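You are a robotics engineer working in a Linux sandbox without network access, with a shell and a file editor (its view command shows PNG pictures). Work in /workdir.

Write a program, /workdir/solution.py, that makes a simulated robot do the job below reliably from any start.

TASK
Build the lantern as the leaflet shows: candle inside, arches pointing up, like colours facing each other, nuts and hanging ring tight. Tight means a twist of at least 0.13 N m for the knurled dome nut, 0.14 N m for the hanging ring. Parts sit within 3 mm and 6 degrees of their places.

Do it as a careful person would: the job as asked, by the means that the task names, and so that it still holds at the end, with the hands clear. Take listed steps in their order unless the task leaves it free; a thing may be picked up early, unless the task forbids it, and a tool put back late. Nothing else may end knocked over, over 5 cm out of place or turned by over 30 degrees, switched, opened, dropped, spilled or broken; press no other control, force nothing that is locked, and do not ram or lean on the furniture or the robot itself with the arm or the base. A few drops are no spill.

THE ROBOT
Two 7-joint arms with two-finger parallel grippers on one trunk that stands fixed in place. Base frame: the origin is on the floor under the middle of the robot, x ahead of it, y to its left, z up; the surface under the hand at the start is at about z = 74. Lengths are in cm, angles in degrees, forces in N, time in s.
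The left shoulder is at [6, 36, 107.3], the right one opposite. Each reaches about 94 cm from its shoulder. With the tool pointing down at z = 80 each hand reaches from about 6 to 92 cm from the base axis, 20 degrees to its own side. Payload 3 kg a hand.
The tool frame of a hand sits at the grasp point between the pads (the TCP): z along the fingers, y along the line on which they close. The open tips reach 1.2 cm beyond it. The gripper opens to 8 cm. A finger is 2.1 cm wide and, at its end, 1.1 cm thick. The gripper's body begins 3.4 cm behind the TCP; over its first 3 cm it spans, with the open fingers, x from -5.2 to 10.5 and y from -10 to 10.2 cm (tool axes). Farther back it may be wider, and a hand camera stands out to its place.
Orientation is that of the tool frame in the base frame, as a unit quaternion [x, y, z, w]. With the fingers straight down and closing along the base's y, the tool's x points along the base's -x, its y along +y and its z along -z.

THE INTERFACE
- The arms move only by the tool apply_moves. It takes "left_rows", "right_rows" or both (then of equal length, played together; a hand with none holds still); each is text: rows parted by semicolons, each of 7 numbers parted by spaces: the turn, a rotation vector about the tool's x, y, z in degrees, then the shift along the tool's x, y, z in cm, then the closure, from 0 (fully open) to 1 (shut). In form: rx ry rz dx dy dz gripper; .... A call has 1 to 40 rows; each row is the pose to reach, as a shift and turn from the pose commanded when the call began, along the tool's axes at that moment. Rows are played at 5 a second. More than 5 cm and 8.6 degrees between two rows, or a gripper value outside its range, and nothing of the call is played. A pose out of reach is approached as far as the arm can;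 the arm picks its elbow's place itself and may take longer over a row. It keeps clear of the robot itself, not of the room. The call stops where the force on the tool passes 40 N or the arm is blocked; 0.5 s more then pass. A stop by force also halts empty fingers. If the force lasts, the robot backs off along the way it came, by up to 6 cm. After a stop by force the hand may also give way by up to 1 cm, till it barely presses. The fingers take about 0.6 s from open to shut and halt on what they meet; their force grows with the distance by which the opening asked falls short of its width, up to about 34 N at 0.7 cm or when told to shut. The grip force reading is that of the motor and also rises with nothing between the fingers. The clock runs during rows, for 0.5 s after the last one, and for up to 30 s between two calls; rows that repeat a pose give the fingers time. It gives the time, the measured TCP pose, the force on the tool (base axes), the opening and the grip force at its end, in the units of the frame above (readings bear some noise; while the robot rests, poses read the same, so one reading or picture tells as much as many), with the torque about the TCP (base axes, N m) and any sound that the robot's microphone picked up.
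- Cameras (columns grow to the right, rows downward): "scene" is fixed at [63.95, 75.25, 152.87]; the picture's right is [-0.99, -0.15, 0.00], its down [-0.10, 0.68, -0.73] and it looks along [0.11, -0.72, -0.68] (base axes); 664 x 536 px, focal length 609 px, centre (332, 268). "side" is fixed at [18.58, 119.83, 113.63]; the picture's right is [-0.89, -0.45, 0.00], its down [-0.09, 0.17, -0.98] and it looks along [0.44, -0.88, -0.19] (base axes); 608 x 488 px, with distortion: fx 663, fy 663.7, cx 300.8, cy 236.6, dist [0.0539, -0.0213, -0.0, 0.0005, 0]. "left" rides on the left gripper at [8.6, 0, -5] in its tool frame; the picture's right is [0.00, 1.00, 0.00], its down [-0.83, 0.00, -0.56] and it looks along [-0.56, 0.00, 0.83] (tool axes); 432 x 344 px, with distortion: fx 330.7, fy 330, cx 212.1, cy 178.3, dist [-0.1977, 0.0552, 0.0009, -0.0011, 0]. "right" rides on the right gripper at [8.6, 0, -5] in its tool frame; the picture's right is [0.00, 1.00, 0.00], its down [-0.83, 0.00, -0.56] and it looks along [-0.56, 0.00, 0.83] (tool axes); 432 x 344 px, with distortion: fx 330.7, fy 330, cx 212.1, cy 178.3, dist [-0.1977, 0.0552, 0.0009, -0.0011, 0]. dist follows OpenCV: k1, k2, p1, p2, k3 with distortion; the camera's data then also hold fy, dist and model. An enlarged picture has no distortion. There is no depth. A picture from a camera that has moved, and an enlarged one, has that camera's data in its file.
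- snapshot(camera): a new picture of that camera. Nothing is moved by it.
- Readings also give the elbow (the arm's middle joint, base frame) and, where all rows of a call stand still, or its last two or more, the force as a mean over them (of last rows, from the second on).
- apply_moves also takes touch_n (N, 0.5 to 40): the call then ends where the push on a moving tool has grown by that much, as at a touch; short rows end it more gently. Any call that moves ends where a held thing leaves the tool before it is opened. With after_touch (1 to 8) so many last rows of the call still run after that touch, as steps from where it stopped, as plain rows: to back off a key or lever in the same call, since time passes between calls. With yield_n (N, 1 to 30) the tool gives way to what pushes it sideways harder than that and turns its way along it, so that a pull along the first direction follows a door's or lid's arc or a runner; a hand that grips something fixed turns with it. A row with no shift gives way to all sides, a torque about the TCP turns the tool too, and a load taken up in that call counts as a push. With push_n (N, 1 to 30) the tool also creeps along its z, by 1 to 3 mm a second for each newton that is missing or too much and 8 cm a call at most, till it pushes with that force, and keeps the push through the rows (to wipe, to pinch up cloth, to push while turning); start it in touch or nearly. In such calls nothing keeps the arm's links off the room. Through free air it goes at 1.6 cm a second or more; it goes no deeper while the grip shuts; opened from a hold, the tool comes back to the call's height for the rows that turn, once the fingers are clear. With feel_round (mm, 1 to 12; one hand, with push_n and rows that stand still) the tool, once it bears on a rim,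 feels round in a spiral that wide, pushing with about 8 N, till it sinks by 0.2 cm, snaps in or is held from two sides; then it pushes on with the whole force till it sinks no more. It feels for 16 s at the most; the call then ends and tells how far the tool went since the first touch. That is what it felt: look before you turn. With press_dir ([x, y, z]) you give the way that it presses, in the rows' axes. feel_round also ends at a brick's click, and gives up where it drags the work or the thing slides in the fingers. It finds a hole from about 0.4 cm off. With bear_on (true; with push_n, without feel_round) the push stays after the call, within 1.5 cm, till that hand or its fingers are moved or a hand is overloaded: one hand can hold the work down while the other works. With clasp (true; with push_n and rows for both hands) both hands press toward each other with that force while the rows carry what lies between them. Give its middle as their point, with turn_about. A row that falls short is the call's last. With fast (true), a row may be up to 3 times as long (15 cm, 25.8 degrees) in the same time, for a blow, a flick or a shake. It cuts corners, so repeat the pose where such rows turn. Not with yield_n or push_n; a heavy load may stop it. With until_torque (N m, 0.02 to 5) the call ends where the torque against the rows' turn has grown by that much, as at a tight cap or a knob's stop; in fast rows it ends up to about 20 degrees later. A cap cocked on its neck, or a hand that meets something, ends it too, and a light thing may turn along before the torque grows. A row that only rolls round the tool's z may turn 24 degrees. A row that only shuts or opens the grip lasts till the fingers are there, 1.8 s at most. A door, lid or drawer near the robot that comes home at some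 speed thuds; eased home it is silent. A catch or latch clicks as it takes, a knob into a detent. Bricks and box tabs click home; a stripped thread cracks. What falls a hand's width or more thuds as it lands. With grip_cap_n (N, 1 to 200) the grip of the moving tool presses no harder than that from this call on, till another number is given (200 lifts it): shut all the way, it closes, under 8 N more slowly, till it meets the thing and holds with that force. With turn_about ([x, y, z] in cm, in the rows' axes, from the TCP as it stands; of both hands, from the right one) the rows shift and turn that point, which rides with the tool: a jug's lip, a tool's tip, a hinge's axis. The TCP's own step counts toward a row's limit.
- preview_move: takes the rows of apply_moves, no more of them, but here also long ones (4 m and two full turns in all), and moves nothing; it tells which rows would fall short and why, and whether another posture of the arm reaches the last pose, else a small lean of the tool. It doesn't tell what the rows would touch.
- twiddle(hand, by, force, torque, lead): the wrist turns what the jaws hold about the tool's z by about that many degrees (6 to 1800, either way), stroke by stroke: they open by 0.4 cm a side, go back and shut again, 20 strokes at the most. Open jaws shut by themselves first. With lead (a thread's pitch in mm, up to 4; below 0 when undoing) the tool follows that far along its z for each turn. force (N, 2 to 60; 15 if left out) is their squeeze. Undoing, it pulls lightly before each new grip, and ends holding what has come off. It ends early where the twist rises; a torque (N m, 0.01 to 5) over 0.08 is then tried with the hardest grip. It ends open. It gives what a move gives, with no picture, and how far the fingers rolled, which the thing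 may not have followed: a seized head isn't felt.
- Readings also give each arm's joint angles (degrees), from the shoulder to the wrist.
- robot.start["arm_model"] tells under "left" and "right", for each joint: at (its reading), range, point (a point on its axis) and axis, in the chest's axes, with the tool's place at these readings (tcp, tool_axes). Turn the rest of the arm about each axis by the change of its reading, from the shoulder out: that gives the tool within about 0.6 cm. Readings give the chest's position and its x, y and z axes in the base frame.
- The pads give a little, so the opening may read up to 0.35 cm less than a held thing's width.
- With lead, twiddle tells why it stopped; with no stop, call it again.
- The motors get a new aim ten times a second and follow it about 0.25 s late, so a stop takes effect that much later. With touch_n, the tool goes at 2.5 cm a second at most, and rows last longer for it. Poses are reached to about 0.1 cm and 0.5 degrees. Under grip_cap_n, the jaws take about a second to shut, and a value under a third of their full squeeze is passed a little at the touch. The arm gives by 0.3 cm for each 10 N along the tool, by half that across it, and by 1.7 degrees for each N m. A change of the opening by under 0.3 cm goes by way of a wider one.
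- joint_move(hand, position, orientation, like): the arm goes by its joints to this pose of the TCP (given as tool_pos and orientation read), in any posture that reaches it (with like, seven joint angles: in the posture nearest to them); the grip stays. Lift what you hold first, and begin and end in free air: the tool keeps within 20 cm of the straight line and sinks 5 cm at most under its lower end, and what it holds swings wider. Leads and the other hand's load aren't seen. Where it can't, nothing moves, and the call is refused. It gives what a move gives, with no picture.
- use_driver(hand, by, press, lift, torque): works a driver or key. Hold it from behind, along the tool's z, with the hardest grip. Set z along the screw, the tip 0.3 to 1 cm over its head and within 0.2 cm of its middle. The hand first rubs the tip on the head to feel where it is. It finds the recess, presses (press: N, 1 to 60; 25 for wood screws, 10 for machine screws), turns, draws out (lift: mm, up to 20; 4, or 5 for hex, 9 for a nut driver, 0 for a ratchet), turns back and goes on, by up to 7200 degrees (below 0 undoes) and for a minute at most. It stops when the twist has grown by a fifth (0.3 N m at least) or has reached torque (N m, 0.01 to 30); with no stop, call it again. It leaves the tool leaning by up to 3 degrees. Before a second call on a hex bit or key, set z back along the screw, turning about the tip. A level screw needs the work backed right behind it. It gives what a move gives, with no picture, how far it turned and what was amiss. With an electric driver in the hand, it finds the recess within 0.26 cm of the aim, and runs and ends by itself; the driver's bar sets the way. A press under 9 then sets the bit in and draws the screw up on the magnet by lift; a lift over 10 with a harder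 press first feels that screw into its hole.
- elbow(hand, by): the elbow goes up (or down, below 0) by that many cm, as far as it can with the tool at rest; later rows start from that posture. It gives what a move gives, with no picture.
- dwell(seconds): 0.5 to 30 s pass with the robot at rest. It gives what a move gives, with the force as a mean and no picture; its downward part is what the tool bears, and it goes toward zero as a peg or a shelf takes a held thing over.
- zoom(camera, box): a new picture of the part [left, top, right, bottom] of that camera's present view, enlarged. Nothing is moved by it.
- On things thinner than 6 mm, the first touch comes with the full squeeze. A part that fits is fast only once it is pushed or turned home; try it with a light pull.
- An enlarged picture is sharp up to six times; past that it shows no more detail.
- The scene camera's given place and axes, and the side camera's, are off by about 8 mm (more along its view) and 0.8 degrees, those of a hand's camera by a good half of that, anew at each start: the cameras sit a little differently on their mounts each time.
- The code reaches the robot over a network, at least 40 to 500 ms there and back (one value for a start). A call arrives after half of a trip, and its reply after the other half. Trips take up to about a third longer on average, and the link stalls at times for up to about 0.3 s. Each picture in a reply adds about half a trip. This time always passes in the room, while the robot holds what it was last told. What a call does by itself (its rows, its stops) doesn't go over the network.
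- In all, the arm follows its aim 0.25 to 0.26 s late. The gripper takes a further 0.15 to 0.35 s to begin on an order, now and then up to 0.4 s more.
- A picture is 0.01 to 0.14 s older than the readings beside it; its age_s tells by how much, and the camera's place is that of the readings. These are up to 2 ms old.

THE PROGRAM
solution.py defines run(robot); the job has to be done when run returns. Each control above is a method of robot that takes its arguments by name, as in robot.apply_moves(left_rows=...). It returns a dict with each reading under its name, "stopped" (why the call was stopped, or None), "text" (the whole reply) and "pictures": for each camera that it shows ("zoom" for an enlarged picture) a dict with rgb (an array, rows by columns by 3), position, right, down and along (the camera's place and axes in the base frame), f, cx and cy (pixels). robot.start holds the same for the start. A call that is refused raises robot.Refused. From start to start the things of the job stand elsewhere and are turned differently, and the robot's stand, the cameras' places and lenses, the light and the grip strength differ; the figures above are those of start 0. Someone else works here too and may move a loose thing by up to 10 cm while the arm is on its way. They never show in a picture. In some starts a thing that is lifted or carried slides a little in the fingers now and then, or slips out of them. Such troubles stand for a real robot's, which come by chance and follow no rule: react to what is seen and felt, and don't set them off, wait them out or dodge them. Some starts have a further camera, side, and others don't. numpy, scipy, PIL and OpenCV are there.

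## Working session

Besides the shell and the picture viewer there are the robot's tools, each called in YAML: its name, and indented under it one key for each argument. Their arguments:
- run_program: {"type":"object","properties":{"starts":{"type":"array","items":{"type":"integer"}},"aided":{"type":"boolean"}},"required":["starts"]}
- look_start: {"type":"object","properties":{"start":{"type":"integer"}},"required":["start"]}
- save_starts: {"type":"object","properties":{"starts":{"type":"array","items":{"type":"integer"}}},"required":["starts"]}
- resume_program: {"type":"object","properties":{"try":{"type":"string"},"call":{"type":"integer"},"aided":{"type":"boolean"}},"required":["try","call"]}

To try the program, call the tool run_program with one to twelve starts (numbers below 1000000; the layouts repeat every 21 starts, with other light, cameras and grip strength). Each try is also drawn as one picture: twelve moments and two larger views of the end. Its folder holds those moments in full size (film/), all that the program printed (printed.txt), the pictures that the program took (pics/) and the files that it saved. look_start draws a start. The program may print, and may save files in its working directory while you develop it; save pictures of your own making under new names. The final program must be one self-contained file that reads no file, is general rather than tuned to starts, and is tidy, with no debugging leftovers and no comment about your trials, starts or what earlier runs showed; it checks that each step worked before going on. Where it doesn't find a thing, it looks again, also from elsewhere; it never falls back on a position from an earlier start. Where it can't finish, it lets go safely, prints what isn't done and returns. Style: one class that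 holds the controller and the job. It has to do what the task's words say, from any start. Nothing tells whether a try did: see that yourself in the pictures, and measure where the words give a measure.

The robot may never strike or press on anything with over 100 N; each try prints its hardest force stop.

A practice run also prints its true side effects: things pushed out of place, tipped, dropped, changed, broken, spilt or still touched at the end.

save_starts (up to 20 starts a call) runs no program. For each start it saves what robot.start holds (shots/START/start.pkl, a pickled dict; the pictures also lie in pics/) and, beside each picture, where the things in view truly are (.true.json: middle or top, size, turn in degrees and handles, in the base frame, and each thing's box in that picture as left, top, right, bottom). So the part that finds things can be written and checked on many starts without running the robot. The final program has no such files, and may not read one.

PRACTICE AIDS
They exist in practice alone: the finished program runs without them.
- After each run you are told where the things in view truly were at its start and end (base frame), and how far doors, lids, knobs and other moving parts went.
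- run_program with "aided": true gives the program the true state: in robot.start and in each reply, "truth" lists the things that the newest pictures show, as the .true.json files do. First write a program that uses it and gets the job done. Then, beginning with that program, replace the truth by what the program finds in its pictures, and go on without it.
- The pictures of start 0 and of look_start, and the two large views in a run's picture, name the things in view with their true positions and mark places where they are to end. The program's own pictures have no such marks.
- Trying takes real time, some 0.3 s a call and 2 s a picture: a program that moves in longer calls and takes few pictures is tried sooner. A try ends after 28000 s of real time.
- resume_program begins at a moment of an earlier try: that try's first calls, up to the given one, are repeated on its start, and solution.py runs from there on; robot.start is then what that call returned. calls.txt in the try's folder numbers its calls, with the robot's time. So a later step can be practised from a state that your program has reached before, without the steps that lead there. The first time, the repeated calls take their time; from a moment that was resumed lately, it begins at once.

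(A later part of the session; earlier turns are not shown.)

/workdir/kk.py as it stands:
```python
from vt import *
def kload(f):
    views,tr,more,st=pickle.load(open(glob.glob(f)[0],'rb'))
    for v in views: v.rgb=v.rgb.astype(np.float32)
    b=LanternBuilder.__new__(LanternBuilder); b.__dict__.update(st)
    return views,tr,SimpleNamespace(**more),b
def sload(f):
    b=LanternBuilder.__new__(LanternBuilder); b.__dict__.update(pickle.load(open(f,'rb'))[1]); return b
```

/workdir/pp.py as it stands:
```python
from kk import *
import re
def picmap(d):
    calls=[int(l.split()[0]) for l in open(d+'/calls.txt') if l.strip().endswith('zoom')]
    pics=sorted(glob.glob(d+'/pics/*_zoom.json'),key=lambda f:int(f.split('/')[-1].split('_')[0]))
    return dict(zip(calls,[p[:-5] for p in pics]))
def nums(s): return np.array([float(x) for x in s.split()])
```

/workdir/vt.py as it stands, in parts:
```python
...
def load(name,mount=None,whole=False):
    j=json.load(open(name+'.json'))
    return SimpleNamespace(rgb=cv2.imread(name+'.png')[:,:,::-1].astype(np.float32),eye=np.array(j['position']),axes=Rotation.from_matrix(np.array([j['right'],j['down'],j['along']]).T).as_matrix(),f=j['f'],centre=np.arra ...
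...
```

run_program:
  starts: [109,111,113,125,115,106,108,110]

```text
start 109: the program ran to its end; ended at 2068 s after 965 calls; force stops 0; side effects: none; picture: runs/035_start109/film.png
truly, at the start (base frame, cm): lantern base middle [74.3, 2.0, 80.6], turned -79.0 degrees; grooved pillar middle [84.5, -12.3, 80.6], turned -103.0 degrees; grooved pillar middle [83.4, -17.4, 80.6], turned -103.0 degrees; grooved pillar middle [82.2, -22.5, 80.6], turned -103.0 degrees; grooved pillar middle [81.1, -27.5, 80.6], turned -103.0 degrees; red glazed panel middle [75.1, 36.0, 80.0], turned 10.0 degrees; green glazed panel middle [76.8, 26.5, 80.0], turned 10.0 degrees; red glazed panel middle [75.9, 31.2, 80.0], turned 10.0 degrees; green glazed panel middle [77.6, 21.8, 80.0], turned 10.0 degrees; candle cup middle [58.6, 9.6, 75.0], turned -96.0 degrees; candle middle [74.7, 13.0, 76.5], turned -84.0 degrees; lantern roof middle [64.5, -31.3, 76.5], turned -89.0 degrees; knurled dome nut middle [58.6, -7.0, 75.0], turned -114.0 degrees; knurled dome nut middle [73.3, -21.9, 75.0], turned -65.0 degrees; knurled dome nut middle [72.5, -12.1, 75.0], turned -86.0 degrees; knurled dome nut middle [66.7, -10.2, 75.0], turned -64.0 degrees
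truly, at the end (base frame, cm): lantern base middle [63.9, -4.9, 80.6], turned -119.0 degrees; grooved pillar middle [58.2, -6.6, 80.8], turned -29.0 degrees; grooved pillar middle [62.2, 0.8, 80.8], turned -120.0 degrees; grooved pillar middle [69.6, -3.3, 80.8], turned -118.0 degrees; grooved pillar middle [65.6, -10.6, 80.8], turned -120.0 degrees; red glazed panel middle [67.7, -6.9, 80.8], turned -119.0 degrees; green glazed panel middle [65.9, -1.2, 80.8], turned -29.0 degrees; red glazed panel middle [60.3, -2.9, 80.8], turned -119.0 degrees; green glazed panel middle [62.0, -8.6, 80.8], turned -29.0 degrees; candle cup middle [64.0, -4.9, 76.6], turned -138.0 degrees; candle middle [64.1, -4.9, 78.5], turned 86.0 degrees; lantern roof middle [63.9, -4.9, 88.6], turned -119.0 degrees; knurled dome nut middle [65.6, -10.6, 87.5], turned 117.0 degrees; knurled dome nut middle [58.2, -6.6, 87.5], turned -61.0 degrees; knurled dome nut middle [69.6, -3.3, 87.5], turned -173.0 degrees; knurled dome nut middle [62.3, 0.8, 87.5], turned -87.0 degrees
Trouble: the nut was not gripped.
Trouble: the ring does not find its thread.
The lantern is built.

start 111: the program ran to its end; ended at 2253 s after 1018 calls; force stops 0; side effects: none; picture: runs/035_start111/film.png
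truly, at the start (base frame, cm): lantern base middle [75.2, -2.9, 80.6], turned -91.0 degrees; grooved pillar middle [78.9, -18.6, 80.6], turned -87.0 degrees; grooved pillar middle [79.1, -23.8, 80.6], turned -87.0 degrees; grooved pillar middle [79.4, -29.0, 80.6], turned -87.0 degrees; grooved pillar middle [79.6, -34.2, 80.6], turned -87.0 degrees; red glazed panel middle [83.1, 39.8, 80.0], turned -9.0 degrees; green glazed panel middle [81.6, 30.3, 80.0], turned -9.0 degrees; red glazed panel middle [82.4, 35.0, 80.0], turned -9.0 degrees; green glazed panel middle [80.9, 25.6, 80.0], turned -9.0 degrees; candle cup middle [59.0, 8.0, 75.0], turned -95.0 degrees; candle middle [77.4, 14.2, 76.5], turned -55.0 degrees; lantern roof middle [64.8, -29.4, 76.5], turned -93.0 degrees; knurled dome nut middle [62.8, -7.2, 75.0], turned -98.0 degrees; knurled dome nut middle [61.4, -12.8, 75.0], turned -73.0 degrees; knurled dome nut middle [62.5, -0.9, 75.0], turned -84.0 degrees; knurled dome nut middle [67.6, -14.5, 75.0], turned -76.0 degrees
truly, at the end (base frame, cm): lantern base middle [66.4, 2.3, 80.6], turned -110.0 degrees; grooved pillar middle [61.0, -0.2, 80.8], turned -110.0 degrees; grooved pillar middle [63.9, 7.7, 80.8], turned -110.0 degrees; grooved pillar middle [68.9, -3.1, 80.8], turned -111.0 degrees; grooved pillar middle [71.8, 4.8, 80.8], turned -20.0 degrees; red glazed panel middle [70.4, 0.9, 80.8], turned -110.0 degrees; green glazed panel middle [67.9, 6.3, 80.8], turned -20.0 degrees; red glazed panel middle [62.5, 3.9, 80.8], turned -110.0 degrees; green glazed panel middle [64.9, -1.6, 80.8], turned -20.0 degrees; candle cup middle [66.4, 2.4, 76.6], turned -70.0 degrees; candle middle [66.4, 2.3, 78.5], turned -14.0 degrees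; lantern roof middle [66.4, 2.3, 88.6], turned -110.0 degrees; knurled dome nut middle [71.8, 4.8, 87.5], turned -166.0 degrees; knurled dome nut middle [61.0, -0.2, 87.5], turned 170.0 degrees; knurled dome nut middle [68.9, -3.1, 87.5], turned -137.0 degrees; knurled dome nut middle [63.9, 7.7, 87.5], turned -57.0 degrees
Trouble: the nut slipped out of the fingers.
Trouble: the ring slipped out of the fingers.
The lantern is built.

start 113: the program ran to its end; ended at 2346 s after 884 calls; force stops 0; side effects: none; picture: runs/035_start113/film.png
truly, at the start (base frame, cm): lantern base middle [77.1, 2.4, 80.6], turned -109.0 degrees; grooved pillar middle [80.9, -19.7, 80.6], turned -78.0 degrees; grooved pillar middle [81.9, -24.8, 80.6], turned -78.0 degrees; grooved pillar middle [83.0, -29.9, 80.6], turned -78.0 degrees; grooved pillar middle [84.1, -35.0, 80.6], turned -78.0 degrees; red glazed panel middle [84.8, 39.9, 80.0], turned -14.0 degrees; green glazed panel middle [82.5, 30.5, 80.0], turned -14.0 degrees; red glazed panel middle [83.7, 35.2, 80.0], turned -14.0 degrees; green glazed panel middle [81.4, 25.9, 80.0], turned -14.0 degrees; candle cup middle [62.4, 15.0, 75.0], turned -82.0 degrees; candle middle [66.2, 5.9, 76.5], turned -67.0 degrees; lantern roof middle [65.7, -32.9, 76.5], turned -102.0 degrees; knurled dome nut middle [57.8, -11.3, 75.0], turned -126.0 degrees; knurled dome nut middle [62.0, -9.0, 75.0], turned -80.0 degrees; knurled dome nut middle [73.5, -17.1, 75.0], turned -98.0 degrees; knurled dome nut middle [68.9, -11.0, 75.0], turned -125.0 degrees
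truly, at the end (base frame, cm): lantern base middle [65.9, -0.1, 80.6], turned -127.0 degrees; grooved pillar middle [60.1, -0.9, 80.8], turned -127.0 degrees; grooved pillar middle [65.0, 5.8, 80.8], turned -127.0 degrees; grooved pillar middle [66.8, -5.9, 80.8], turned -126.0 degrees; grooved pillar middle [71.8, 0.8, 80.8], turned -36.0 degrees; red glazed panel middle [68.5, 3.2, 80.8], turned -36.0 degrees; green glazed panel middle [69.4, -2.6, 80.8], turned -127.0 degrees; red glazed panel middle [63.4, -3.5, 80.8], turned -37.0 degrees; green glazed panel middle [62.5, 2.4, 80.8], turned -126.0 degrees; candle cup middle [65.9, 0.0, 76.6], turned -148.0 degrees; candle middle [65.9, -0.1, 78.5], turned -178.0 degrees; lantern roof middle [65.9, 0.0, 88.6], turned -37.0 degrees; knurled dome nut middle [71.8, 0.8, 87.5], turned 129.0 degrees; knurled dome nut middle [66.8, -5.9, 87.5], turned -70.0 degrees; knurled dome nut middle [65.1, 5.8, 87.5], turned -2.0 degrees; knurled dome nut middle [60.1, -0.9, 87.5], turned -177.0 degrees
Trouble: the nut was not gripped.
The lantern is built.

start 125: the program ran to its end; ended at 2106 s after 1015 calls; force stops 0; side effects: none; picture: runs/035_start125/film.png
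truly, at the start (base frame, cm): lantern base middle [72.4, 3.5, 80.6], turned -96.0 degrees; grooved pillar middle [90.3, -15.1, 80.6], turned -124.0 degrees; grooved pillar middle [87.4, -19.4, 80.6], turned -124.0 degrees; grooved pillar middle [84.5, -23.7, 80.6], turned -124.0 degrees; grooved pillar middle [81.6, -28.0, 80.6], turned -124.0 degrees; red glazed panel middle [66.2, 37.2, 80.0], turned -16.0 degrees; green glazed panel middle [63.6, 28.0, 80.0], turned -16.0 degrees; red glazed panel middle [64.9, 32.6, 80.0], turned -16.0 degrees; green glazed panel middle [62.3, 23.4, 80.0], turned -16.0 degrees; candle cup middle [59.8, 13.6, 75.0], turned -79.0 degrees; candle middle [75.9, 14.4, 76.5], turned -108.0 degrees; lantern roof middle [65.5, -28.6, 76.5], turned -89.0 degrees; knurled dome nut middle [62.2, -2.0, 75.0], turned -55.0 degrees; knurled dome nut middle [73.0, -9.1, 75.0], turned -117.0 degrees; knurled dome nut middle [73.9, -17.6, 75.0], turned -103.0 degrees; knurled dome nut middle [59.2, -13.0, 75.0], turned -56.0 degrees
truly, at the end (base frame, cm): lantern base middle [65.9, -0.1, 80.6], turned -105.0 degrees; grooved pillar middle [71.1, 2.9, 80.8], turned -105.0 degrees; grooved pillar middle [60.8, -3.2, 80.8], turned 165.0 degrees; grooved pillar middle [62.9, 5.0, 80.8], turned -105.0 degrees; grooved pillar middle [68.9, -5.3, 80.8], turned -105.0 degrees; red glazed panel middle [67.0, 4.0, 80.8], turned -15.0 degrees; green glazed panel middle [70.0, -1.2, 80.8], turned -104.0 degrees; red glazed panel middle [64.9, -4.2, 80.8], turned -14.0 degrees; green glazed panel middle [61.8, 0.9, 80.8], turned 75.0 degrees; candle cup middle [66.0, -0.1, 76.6], turned -78.0 degrees; candle middle [66.0, -0.2, 78.5], turned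 -137.0 degrees; lantern roof middle [65.9, -0.1, 88.6], turned -105.0 degrees; knurled dome nut middle [62.9, 5.0, 87.5], turned 23.0 degrees; knurled dome nut middle [68.9, -5.3, 87.5], turned -145.0 degrees; knurled dome nut middle [60.8, -3.1, 87.5], turned -150.0 degrees; knurled dome nut middle [71.1, 2.9, 87.5], turned 67.0 degrees
Trouble: the nut slipped out of the fingers.
Trouble: the panel slipped out of the fingers.
The lantern is built.

start 115: the program ran to its end; ended at 2245 s after 910 calls; force stops 0; side effects: none; picture: runs/035_start115/film.png
truly, at the start (base frame, cm): lantern base middle [70.9, -1.9, 80.6], turned -96.0 degrees; grooved pillar middle [81.0, -17.3, 80.6], turned -76.0 degrees; grooved pillar middle [82.2, -22.3, 80.6], turned -76.0 degrees; grooved pillar middle [83.4, -27.4, 80.6], turned -76.0 degrees; grooved pillar middle [84.6, -32.4, 80.6], turned -76.0 degrees; red glazed panel middle [73.8, 37.7, 80.0], turned -28.0 degrees; green glazed panel middle [69.3, 29.2, 80.0], turned -28.0 degrees; red glazed panel middle [71.5, 33.5, 80.0], turned -28.0 degrees; green glazed panel middle [67.0, 25.0, 80.0], turned -28.0 degrees; candle cup middle [60.2, 9.7, 75.0], turned -120.0 degrees; candle middle [81.8, 7.4, 76.5], turned -103.0 degrees; lantern roof middle [69.0, -33.5, 76.5], turned -86.0 degrees; knurled dome nut middle [57.2, -13.9, 75.0], turned -107.0 degrees; knurled dome nut middle [59.2, -10.0, 75.0], turned -109.0 degrees; knurled dome nut middle [64.6, -15.3, 75.0], turned -119.0 degrees; knurled dome nut middle [69.6, -11.2, 75.0], turned -125.0 degrees
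truly, at the end (base frame, cm): lantern base middle [68.3, -0.5, 80.6], turned -97.0 degrees; grooved pillar middle [63.6, -4.1, 80.8], turned -98.0 degrees; grooved pillar middle [64.7, 4.2, 80.8], turned -97.0 degrees; grooved pillar middle [71.9, -5.2, 80.8], turned -98.0 degrees; grooved pillar middle [73.0, 3.1, 80.8], turned -8.0 degrees; red glazed panel middle [68.8, 3.7, 80.8], turned -8.0 degrees; green glazed panel middle [72.4, -1.0, 80.8], turned -97.0 degrees; red glazed panel middle [67.8, -4.6, 80.8], turned -7.0 degrees; green glazed panel middle [64.2, 0.0, 80.8], turned -97.0 degrees; candle cup middle [68.4, -0.5, 76.6], turned -142.0 degrees; candle middle [68.4, -0.6, 78.5], turned -34.0 degrees; lantern roof middle [68.3, -0.4, 88.6], turned -97.0 degrees; knurled dome nut middle [63.6, -4.1, 87.5], turned -170.0 degrees; knurled dome nut middle [73.0, 3.1, 87.5], turned -34.0 degrees; knurled dome nut middle [71.9, -5.2, 87.5], turned -123.0 degrees; knurled dome nut middle [64.7, 4.2, 87.5], turned -113.0 degrees
The lantern is built.

start 106: the program ran to its end; ended at 2812 s after 1091 calls; force stops 0; side effects: none; picture: runs/035_start106/film.png
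truly, at the start (base frame, cm): lantern base middle [77.4, 2.1, 80.6], turned -65.0 degrees; grooved pillar middle [80.9, -13.5, 80.6], turned -59.0 degrees; grooved pillar middle [83.6, -17.9, 80.6], turned -59.0 degrees; grooved pillar middle [86.3, -22.3, 80.6], turned -59.0 degrees; grooved pillar middle [89.0, -26.8, 80.6], turned -59.0 degrees; red glazed panel middle [78.8, 39.3, 80.0], turned -20.0 degrees; green glazed panel middle [75.5, 30.3, 80.0], turned -20.0 degrees; red glazed panel middle [77.1, 34.8, 80.0], turned -20.0 degrees; green glazed panel middle [73.9, 25.8, 80.0], turned -20.0 degrees; candle cup middle [63.6, 16.0, 75.0], turned -118.0 degrees; candle middle [62.6, 2.7, 76.5], turned -98.0 degrees; lantern roof middle [66.7, -29.1, 76.5], turned -89.0 degrees; knurled dome nut middle [65.2, -5.4, 75.0], turned -68.0 degrees; knurled dome nut middle [57.2, -8.1, 75.0], turned -75.0 degrees; knurled dome nut middle [64.3, -9.5, 75.0], turned -75.0 degrees; knurled dome nut middle [59.1, -14.3, 75.0], turned -98.0 degrees
truly, at the end (base frame, cm): lantern base middle [67.1, 13.0, 80.6], turned 7.0 degrees; grooved pillar middle [70.8, 17.7, 80.8], turned 7.0 degrees; grooved pillar middle [71.8, 9.4, 80.8], turned -84.0 degrees; grooved pillar middle [62.4, 16.7, 80.8], turned 7.0 degrees; grooved pillar middle [63.5, 8.3, 80.8], turned 7.0 degrees; red glazed panel middle [66.7, 17.2, 80.8], turned 7.0 degrees; green glazed panel middle [71.3, 13.6, 80.8], turned -83.0 degrees; red glazed panel middle [67.7, 8.8, 80.8], turned 7.0 degrees; green glazed panel middle [63.0, 12.5, 80.8], turned -83.0 degrees; candle cup middle [67.2, 13.0, 76.6], turned -48.0 degrees; candle middle [67.3, 12.9, 78.5], turned -31.0 degrees; lantern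 roof middle [67.0, 13.0, 88.6], turned 7.0 degrees; knurled dome nut middle [71.8, 9.4, 87.5], turned 9.0 degrees; knurled dome nut middle [70.7, 17.7, 87.5], turned -84.0 degrees; knurled dome nut middle [62.4, 16.7, 87.5], turned -102.0 degrees; knurled dome nut middle [63.5, 8.3, 87.5], turned -96.0 degrees
Trouble: the candle was not gripped.
Trouble: the ring slipped out of the fingers.
Trouble: the ring does not find its thread.
Trouble: the base is not where it was.
Trouble: the ring slipped out of the fingers.
Trouble: the ring cannot be brought within easy reach.
Trouble: the ring cannot be brought within easy reach.
Trouble: the ring cannot be brought within easy reach.
Trouble: the ring cannot be brought within easy reach.
Trouble: the ring cannot be brought within easy reach.
Trouble: the ring cannot be brought within easy reach.
Not done: tighten the ring.

start 108: the program ran to its end; ended at 1271 s after 561 calls; force stops 0; side effects: none; picture: runs/035_start108/film.png
truly, at the start (base frame, cm): lantern base middle [73.3, 1.6, 80.6], turned -88.0 degrees; grooved pillar middle [89.0, -20.2, 80.6], turned -125.0 degrees; grooved pillar middle [86.0, -24.5, 80.6], turned -125.0 degrees; grooved pillar middle [83.0, -28.7, 80.6], turned -125.0 degrees; grooved pillar middle [80.0, -33.0, 80.6], turned -125.0 degrees; red glazed panel middle [81.8, 34.5, 80.0], turned 6.0 degrees; green glazed panel middle [82.8, 25.0, 80.0], turned 6.0 degrees; red glazed panel middle [82.3, 29.7, 80.0], turned 6.0 degrees; green glazed panel middle [83.4, 20.2, 80.0], turned 6.0 degrees; candle cup middle [60.5, 2.0, 75.0], turned -116.0 degrees; candle middle [82.6, 10.7, 76.5], turned -107.0 degrees; lantern roof middle [62.8, -32.8,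 76.5], turned -105.0 degrees; knurled dome nut middle [75.0, -12.0, 75.0], turned -102.0 degrees; knurled dome nut middle [57.1, -16.2, 75.0], turned -101.0 degrees; knurled dome nut middle [80.7, -8.4, 75.0], turned -115.0 degrees; knurled dome nut middle [68.8, -20.8, 75.0], turned -61.0 degrees
truly, at the end (base frame, cm): lantern base middle [66.8, 1.4, 80.6], turned -83.0 degrees; grooved pillar middle [62.1, 5.1, 80.8], turned -173.0 degrees; grooved pillar middle [63.1, -3.3, 80.8], turned -83.0 degrees; grooved pillar middle [71.5, -2.3, 80.8], turned -83.0 degrees; grooved pillar middle [70.4, 6.0, 80.8], turned -83.0 degrees; red glazed panel middle [79.5, 29.8, 78.1], turned 12.0 degrees; green glazed panel middle [82.0, 25.0, 80.0], turned 12.0 degrees; red glazed panel middle [62.6, 0.9, 80.8], turned -83.0 degrees; green glazed panel middle [82.8, 20.7, 80.0], turned 12.0 degrees; candle cup middle [66.9, 1.4, 76.6], turned 159.0 degrees; candle middle [66.8, 1.4, 78.5], turned 110.0 degrees; lantern roof middle [62.8, -32.8, 76.5], turned -105.0 degrees; knurled dome nut middle [75.0, -12.0, 75.0], turned -102.0 degrees; knurled dome nut middle [57.1, -16.2, 75.0], turned -101.0 degrees; knurled dome nut middle [79.0, -16.0, 75.0], turned -140.0 degrees; knurled dome nut middle [68.8, -20.8, 75.0], turned -61.0 degrees
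Trouble: the cup slipped out of the fingers.
Trouble: the panel slipped out of the fingers.
Trouble: the panel is not where it was.
Trouble: the panel is not where it was.
Trouble: the panel is not where it was.
Trouble: the panel is not where it was.
Trouble: the panel is not where it was.
Trouble: the panel is not where it was.
Trouble: the panel is not where it was.
Trouble: the panel is not where it was.
Trouble: the panel is not where it was.
Not done: fit a red panel, fit a green panel, fit a green panel, put the roof on, tighten a nut, tighten a nut, tighten a nut, tighten a nut, tighten the ring.

start 110: the program ran to its end; ended at 2766 s after 1174 calls; force stops 0; side effects: none; picture: runs/035_start110/film.png
truly, at the start (base frame, cm): lantern base middle [72.6, 1.3, 80.6], turned -74.0 degrees; grooved pillar middle [84.6, -10.7, 80.6], turned -90.0 degrees; grooved pillar middle [84.6, -15.9, 80.6], turned -90.0 degrees; grooved pillar middle [84.6, -21.1, 80.6], turned -90.0 degrees; grooved pillar middle [84.6, -26.3, 80.6], turned -90.0 degrees; red glazed panel middle [72.9, 39.6, 80.0], turned -26.0 degrees; green glazed panel middle [68.8, 31.0, 80.0], turned -26.0 degrees; red glazed panel middle [70.9, 35.3, 80.0], turned -26.0 degrees; green glazed panel middle [66.7, 26.7, 80.0], turned -26.0 degrees; candle cup middle [59.4, 11.0, 75.0], turned -117.0 degrees; candle middle [83.6, 10.8, 76.5], turned -92.0 degrees; lantern roof middle [70.0, -32.9, 76.5], turned -58.0 degrees; knurled dome nut middle [76.1, -12.3, 75.0], turned -94.0 degrees; knurled dome nut middle [61.8, -7.7, 75.0], turned -95.0 degrees; knurled dome nut middle [71.5, -12.4, 75.0], turned -113.0 degrees; knurled dome nut middle [64.5, -21.1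, 75.0], turned -79.0 degrees
truly, at the end (base frame, cm): lantern base middle [65.6, 0.7, 80.6], turned -78.0 degrees; grooved pillar middle [60.6, 3.9, 80.8], turned -78.0 degrees; grooved pillar middle [70.5, -2.6, 80.8], turned 12.0 degrees; grooved pillar middle [68.8, 5.6, 80.8], turned 12.0 degrees; grooved pillar middle [62.3, -4.3, 80.8], turned -78.0 degrees; red glazed panel middle [69.7, 1.6, 80.8], turned -78.0 degrees; green glazed panel middle [66.5, -3.5, 80.8], turned -168.0 degrees; red glazed panel middle [61.4, -0.2, 80.8], turned -78.0 degrees; green glazed panel middle [64.7, 4.8, 80.8], turned -168.0 degrees; candle cup middle [65.6, 0.7, 76.6], turned -134.0 degrees; candle middle [65.7, 0.6, 78.5], turned -139.0 degrees; lantern roof middle [65.6, 0.7, 88.6], turned 12.0 degrees; knurled dome nut middle [70.5, -2.6, 87.5], turned -135.0 degrees; knurled dome nut middle [62.3, -4.3, 87.5], turned -131.0 degrees; knurled dome nut middle [60.6, 3.9, 87.5], turned -127.0 degrees; knurled dome nut middle [68.8, 5.6, 87.5], turned 112.0 degrees
Trouble: the nut slipped out of the fingers.
Trouble: the nut slipped out of the fingers.
Trouble: the nut slipped out of the fingers.
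Trouble: the nut does not find its thread.
The lantern is built.
```

```bash
cd /workdir; ls runs/035_start106 runs/035_start106/film; ls runs/035_start106/pics | wc -l; tail -5 runs/035_start106/calls.txt; cat runs/035_start106/printed.txt; ls runs/035_start106/pics | tail -5
```

```text
runs/035_start106:
calls.txt
film
film.png
pics
printed.txt
solution.py

runs/035_start106/film:
00_0s.png
01_74s.png
02_160s.png
03_253s.png
04_396s.png
05_617s.png
06_942s.png
07_1168s.png
08_1445s.png
09_1780s.png
10_2340s.png
11_2812s.png
356
1087 2773.8 s apply_moves
1088 2773.9 s zoom
1089 2808.7 s apply_moves
1090 2810.4 s apply_moves
1091 2811.9 s joint_move
Trouble: the candle was not gripped.
Trouble: the ring slipped out of the fingers.
Trouble: the ring does not find its thread.
Trouble: the base is not where it was.
Trouble: the ring slipped out of the fingers.
Trouble: the ring cannot be brought within easy reach.
Trouble: the ring cannot be brought within easy reach.
Trouble: the ring cannot be brought within easy reach.
Trouble: the ring cannot be brought within easy reach.
Trouble: the ring cannot be brought within easy reach.
Trouble: the ring cannot be brought within easy reach.
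Not done: tighten the ring.
986_zoom.png
988_zoom.json
988_zoom.png
990_zoom.json
990_zoom.png
```

View /workdir/runs/035_start106/film.png

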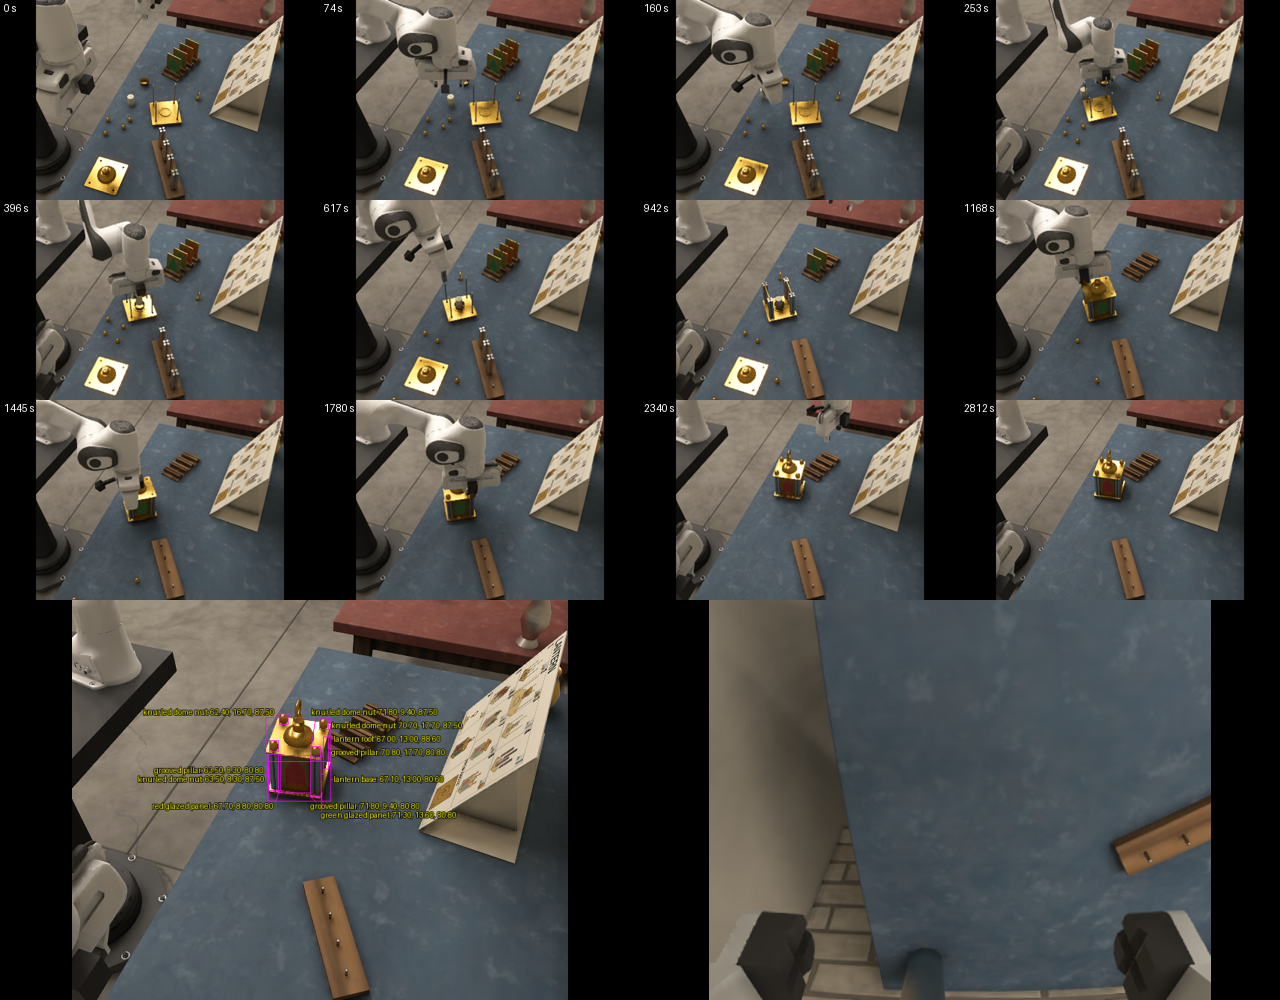

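```bash
cd /workdir; d=runs/035_start106; head -3 $d/calls.txt; awk '$2>1690 && $2<2080 {printf "%s:%s%s ", $1, $2, ($4=="zoom"?"Z":($4=="joint_move"?"J":""))}' $d/calls.txt; echo; python3 - <<'EOF'
import json,glob
for f in sorted(glob.glob('runs/035_start106/pics/*_zoom.json'),key=lambda f:int(f.split('/')[-1].split('_')[0])):
    n=int(f.split('/')[-1].split('_')[0])
    if 780<n<960:
        j=json.load(open(f)); print(n,j.get('camera',''),j['position'],round(j['f']),j.get('time_s'),end=' | ')
EOF
```

```text
1 2.5 s apply_moves
2 7.2 s apply_moves
3 9.7 s apply_moves
801:1690.8 802:1692.3 803:1694.0 804:1695.4 805:1697.1 806:1698.6 807:1700.3 808:1701.8 809:1704.3 810:1705.8 811:1706.9 812:1709.0 813:1709.2Z 814:1712.8 815:1713.0Z 816:1717.3 817:1717.5Z 818:1720.8 819:1721.0Z 820:1725.7 821:1732.4 822:1733.5 823:1734.6 824:1735.6 825:1736.7 826:1737.8 827:1739.8 828:1740.8 829:1741.9 830:1743.0 831:1744.0 832:1745.1 833:1746.6 834:1748.6 835:1752.9 836:1753.1Z 837:1754.3 838:1757.0 839:1758.1 840:1759.2 841:1760.3 842:1761.4 843:1762.4 844:1767.1 845:1768.8 846:1770.2 847:1771.1 848:1775.1 849:1780.4 850:1784.9 851:1789.4 852:1794.0 853:1798.4 854:1804.8 855:1809.5 856:1814.3 857:1818.8 858:1823.4 859:1828.4 860:1832.8 861:1837.5 862:1842.0 863:1846.5 864:1851.0 865:1855.8 866:1861.1 867:1865.6 868:1870.1 869:1874.8 870:1876.1 871:1877.8 872:1879.0 873:1880.4 874:1881.9 875:1883.1 876:1884.5 877:1887.6 878:1889.1 879:1890.8 880:1892.2 881:1895.3 882:1897.2 883:1898.9 884:1900.4 885:1902.5 886:1904.1 887:1905.8 888:1907.3 889:1909.5 890:1911.0 891:1912.2 892:1914.3 893:1914.5Z 894:1918.1 895:1918.2Z 896:1922.7 897:1926.1 898:1926.3Z 899:1929.9 900:1930.0Z 901:1934.4 902:1934.6Z 903:1938.0 904:1938.1Z 905:1942.1 906:1948.0 907:1949.1 908:1950.2 909:1951.2 910:1952.3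 911:1953.4 912:1955.3 913:1956.4 914:1958.3 915:1960.3 916:1961.6 917:1966.0 918:1966.1Z 919:1970.3 920:1970.5Z 921:1974.7 922:1974.9Z 923:1987.9 924:1988.1Z 925:1991.5 926:1991.7Z 927:1996.9 928:2003.9 929:2005.0 930:2006.1 931:2007.2 932:2008.3 933:2009.4 934:2011.0 935:2012.1 936:2013.2 937:2014.3 938:2015.3 939:2016.5 940:2019.9 941:2020.8 942:2022.2 943:2024.3 944:2030.6 945:2030.7Z 946:2035.0 947:2038.3 948:2040.2 949:2041.6 950:2043.7 951:2049.5 952:2049.7Z 953:2051.9 954:2052.1Z 955:2055.7 956:2055.9Z 957:2059.8 958:2059.9Z 959:2061.1 960:2062.2 961:2063.3 962:2064.4 963:2065.5 964:2066.5 965:2067.6 966:2070.2 967:2078.6 
791  [55.86, -9.35, 108.54] 397 None | 793  [77.35, -9.74, 108.24] 392 None | 795  [87.06, -40.73, 98.83] 1404 None | 797  [66.68, -40.12, 98.69] 1385 None | 815  [66.07, -1.7, 99.12] 699 None | 874  [55.76, -9.24, 108.07] 390 None | 876  [77.24, -10.08, 108.36] 393 None | 878  [68.45, -54.52, 98.76] 1404 None | 880  [48.45, -49.67, 98.66] 1368 None | 897  [63.82, 1.74, 98.76] 695 None | 956  [56.32, 11.8, 108.29] 393 None | 958  [56.38, -9.88, 108.25] 393 None | 
```

```bash
cd /workdir; cat > sheet.py <<'EOF'
from pp import *
d=glob.glob('runs/'+sys.argv[1]+'*')[0]; a,b=int(sys.argv[2]),int(sys.argv[3]); cols=int(sys.argv[4]) if len(sys.argv)>4 else 6
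pm=picmap(d); T={int(l.split()[0]):l.split()[1] for l in open(d+'/calls.txt')}
ims=[]; w=1560//cols; h=int(w*.8)
for c in sorted(pm):
    if a<=c<=b:
        im=cv2.resize(cv2.imread(pm[c]+'.png'),(w,h),interpolation=cv2.INTER_AREA); cv2.putText(im,'%d %ss'%(c,T[c]),(3,15),0,.5,(0,255,255),1); ims.append(im)
while len(ims)%cols: ims.append(ims[0]*0)
cv2.imwrite('v.jpg',np.vstack([np.hstack(ims[k:k+cols]) for k in range(0,len(ims),cols)])); print(len(ims))
EOF
python3 sheet.py 035_start106 897 1025 6;  d=runs/035_start106; awk '$1>965 && $1<1030 {printf "%s:%s%s ", $1, $2, ($4=="zoom"?"Z":($4=="joint_move"?"J":""))}' $d/calls.txt
```

```text
42
966:2070.2 967:2078.6 968:2082.7 969:2085.3 970:2086.2 971:2088.3 972:2088.4Z 973:2092.0 974:2092.2Z 975:2096.4 976:2096.6Z 977:2100.7 978:2100.9Z 979:2105.1 980:2105.3Z 981:2122.1 982:2123.7 983:2127.2 984:2127.4Z 985:2131.6 986:2131.8Z 987:2135.9 988:2136.1Z 989:2148.0 990:2151.2 991:2151.4Z 992:2155.6 993:2155.8Z 994:2159.9 995:2160.1Z 996:2194.8 997:2197.9 998:2198.1Z 999:2202.3 1000:2202.5Z 1001:2206.7 1002:2206.9Z 1003:2242.1 1004:2243.9J 1005:2248.6 1006:2250.3 1007:2250.5Z 1008:2254.6 1009:2254.8Z 1010:2259.0 1011:2259.2Z 1012:2292.9 1013:2296.2 1014:2296.4Z 1015:2300.6 1016:2300.8Z 1017:2305.2 1018:2305.4Z 1019:2340.1 1020:2343.4 1021:2343.6Z 1022:2347.8 1023:2348.0Z 1024:2352.3 1025:2352.5Z 1026:2387.2 1027:2390.7 1028:2390.9Z 1029:2395.1 
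```

View /workdir/v.jpg

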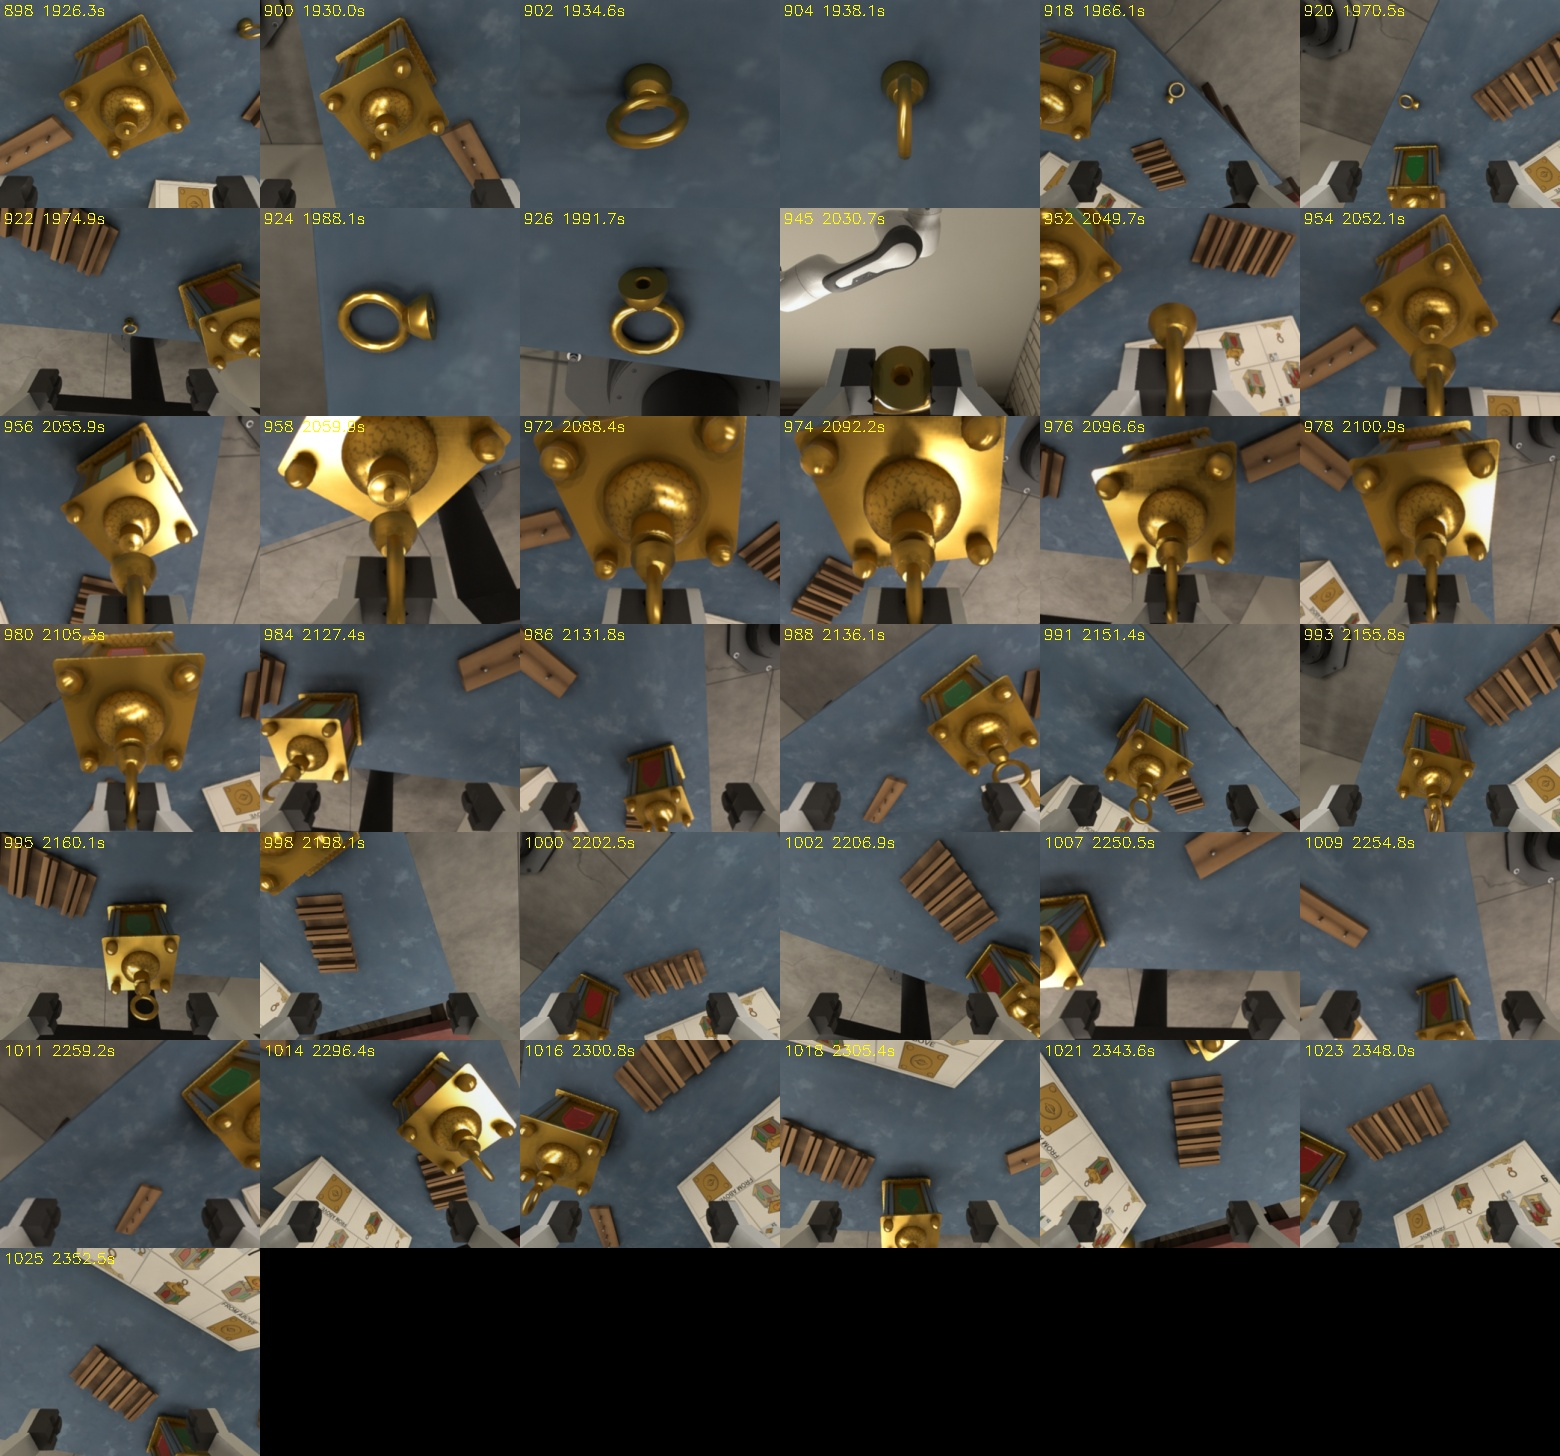

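```bash
cd /workdir; python3 sheet.py 035_start109 860 965 6; grep -h -B2 "PULL ring" runs/0[23]*/log.txt | cut -c1-130 | tail -42; grep -h "PULL" runs/0[23]*/log.txt | awk '{print $3,$4,$5}' | sort | uniq -c; grep -il "mean" runs/*/printed.txt | head -3
```

```text
12
1125 2488    . l [62.86 -7.87 94.45] F [1.5, -1.3, -0.6] T 0.0 w 0.5 {'touch_n': 2.5} stopped in row 5 (left hand): the force on t
1126 2489     PULL ring True
--
1149 2761    . l [67.57 -0.51 94.45] F [-2.1, 1.2, -0.8] T -0.02 w 0.51 {'touch_n': 2.5} stopped in row 14 (left hand): the force 
1151 2767    . l [67.54 -0.52 94.41] F [-0.5, -0.7, -1.7] T 0.0 w 0.51 {'touch_n': 2.5} stopped in row 5 (left hand): the force on
1152 2768     PULL ring True
--
 986 2062    . l [62.27 -0.74 94.46] F [0.2, 0.6, -0.8] T -0.03 w 0.56 {'touch_n': 2.5} stopped in row 3 (left hand): the force on
 987 2063    joints left [-112.8, -35.8, 139.5, 96.4, 26.4, 57.5, -120.9] [62.26, -0.74, 94.46]
 987 2063     PULL ring True
--
1016 2176    . r [ 68.38 -10.46  94.54] F [-0.4, -2.3, -1.2] T 0.02 w 0.53 {'touch_n': 2.5} stopped in row 17 (right hand): the fo
1018 2182    . r [ 68.43 -10.48  94.5 ] F [1.1, 0.2, -0.1] T -0.01 w 0.53 {'touch_n': 2.5} stopped in row 3 (right hand): the forc
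1019 2182     PULL ring True
--
1002 2124    . l [63.18 -2.67 94.51] F [-3.7, 0.2, 0.1] T -0.01 w 0.51 {'touch_n': 2.5} stopped in row 17 (left hand): the force o
1004 2129    . l [63.07 -2.7  94.48] F [-3.9, 1.6, 0.6] T 0.03 w 0.51 {'touch_n': 2.5} stopped in row 6 (left hand): the force on 
1005 2130     PULL ring True
--
 954 1999    . l [66.15  1.17 94.45] F [-0.6, -1.2, 0.1] T 0.0 w 0.52 {'touch_n': 2.5} stopped in row 10 (left hand): the force on
 956 2005    . l [66.16  1.18 94.41] F [1.1, 1.2, -1.2] T -0.02 w 0.52 {'touch_n': 2.5} stopped in row 5 (left hand): the force on
 957 2006     PULL ring True
--
1018 2153    . l [63.15 -9.58 94.53] F [1.8, -2.5, -2.5] T 0.06 w 0.48 {'touch_n': 2.5} stopped in row 16 (left hand): the force o
1020 2159    . l [63.1  -9.6  94.49] F [0.1, -1.5, -0.3] T -0.03 w 0.48 {'touch_n': 2.5} stopped in row 5 (left hand): the force o
1021 2160     PULL ring True
--
 964 2038    . l [65.77  0.72 94.5 ] F [1.1, -1.3, -0.1] T 0.0 w 0.53 {'touch_n': 2.5} stopped in row 15 (left hand): the force on
 966 2043    . l [65.8   0.73 94.46] F [-1.2, 0.0, -1.1] T 0.0 w 0.53 {'touch_n': 2.5} stopped in row 5 (left hand): the force on 
 967 2044     PULL ring True
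--
1209 2855    . r [ 64.3  -25.18  94.52] F [-1.9, -2.8, 0.7] T -0.02 w 0.51 {'touch_n': 2.5} stopped in row 17 (right hand): the fo
1211 2861    . r [ 64.35 -25.21  94.48] F [-0.9, -0.8, -0.4] T -0.06 w 0.51 {'touch_n': 2.5} stopped in row 4 (right hand): the fo
1212 2862     PULL ring True
--
1136 2724    . l [63.31  4.12 94.23] F [-3.0, 1.3, 0.7] T -0.02 w 0.48 {'touch_n': 2.5} stopped in row 16 (left hand): the force o
1138 2730    . l [63.25  4.07 94.24] F [0.6, 0.6, -0.3] T -0.06 w 0.48 {'touch_n': 2.5} stopped in row 4 (left hand): the force on
1139 2731     PULL ring True
--
1085 2431    . l [64.03 -6.53 94.51] F [-1.6, 0.5, -2.0] T -0.01 w 0.52 {'touch_n': 2.5} stopped in row 15 (left hand): the force 
1087 2437    . l [64.13 -6.62 94.48] F [0.6, 0.0, -2.3] T -0.03 w 0.52 {'touch_n': 2.5} stopped in row 5 (left hand): the force on
1088 2438     PULL ring True
      1 PULL nut False
     51 PULL nut True
     11 PULL ring True
runs/005_start0/printed.txt
runs/015_start0/printed.txt
```

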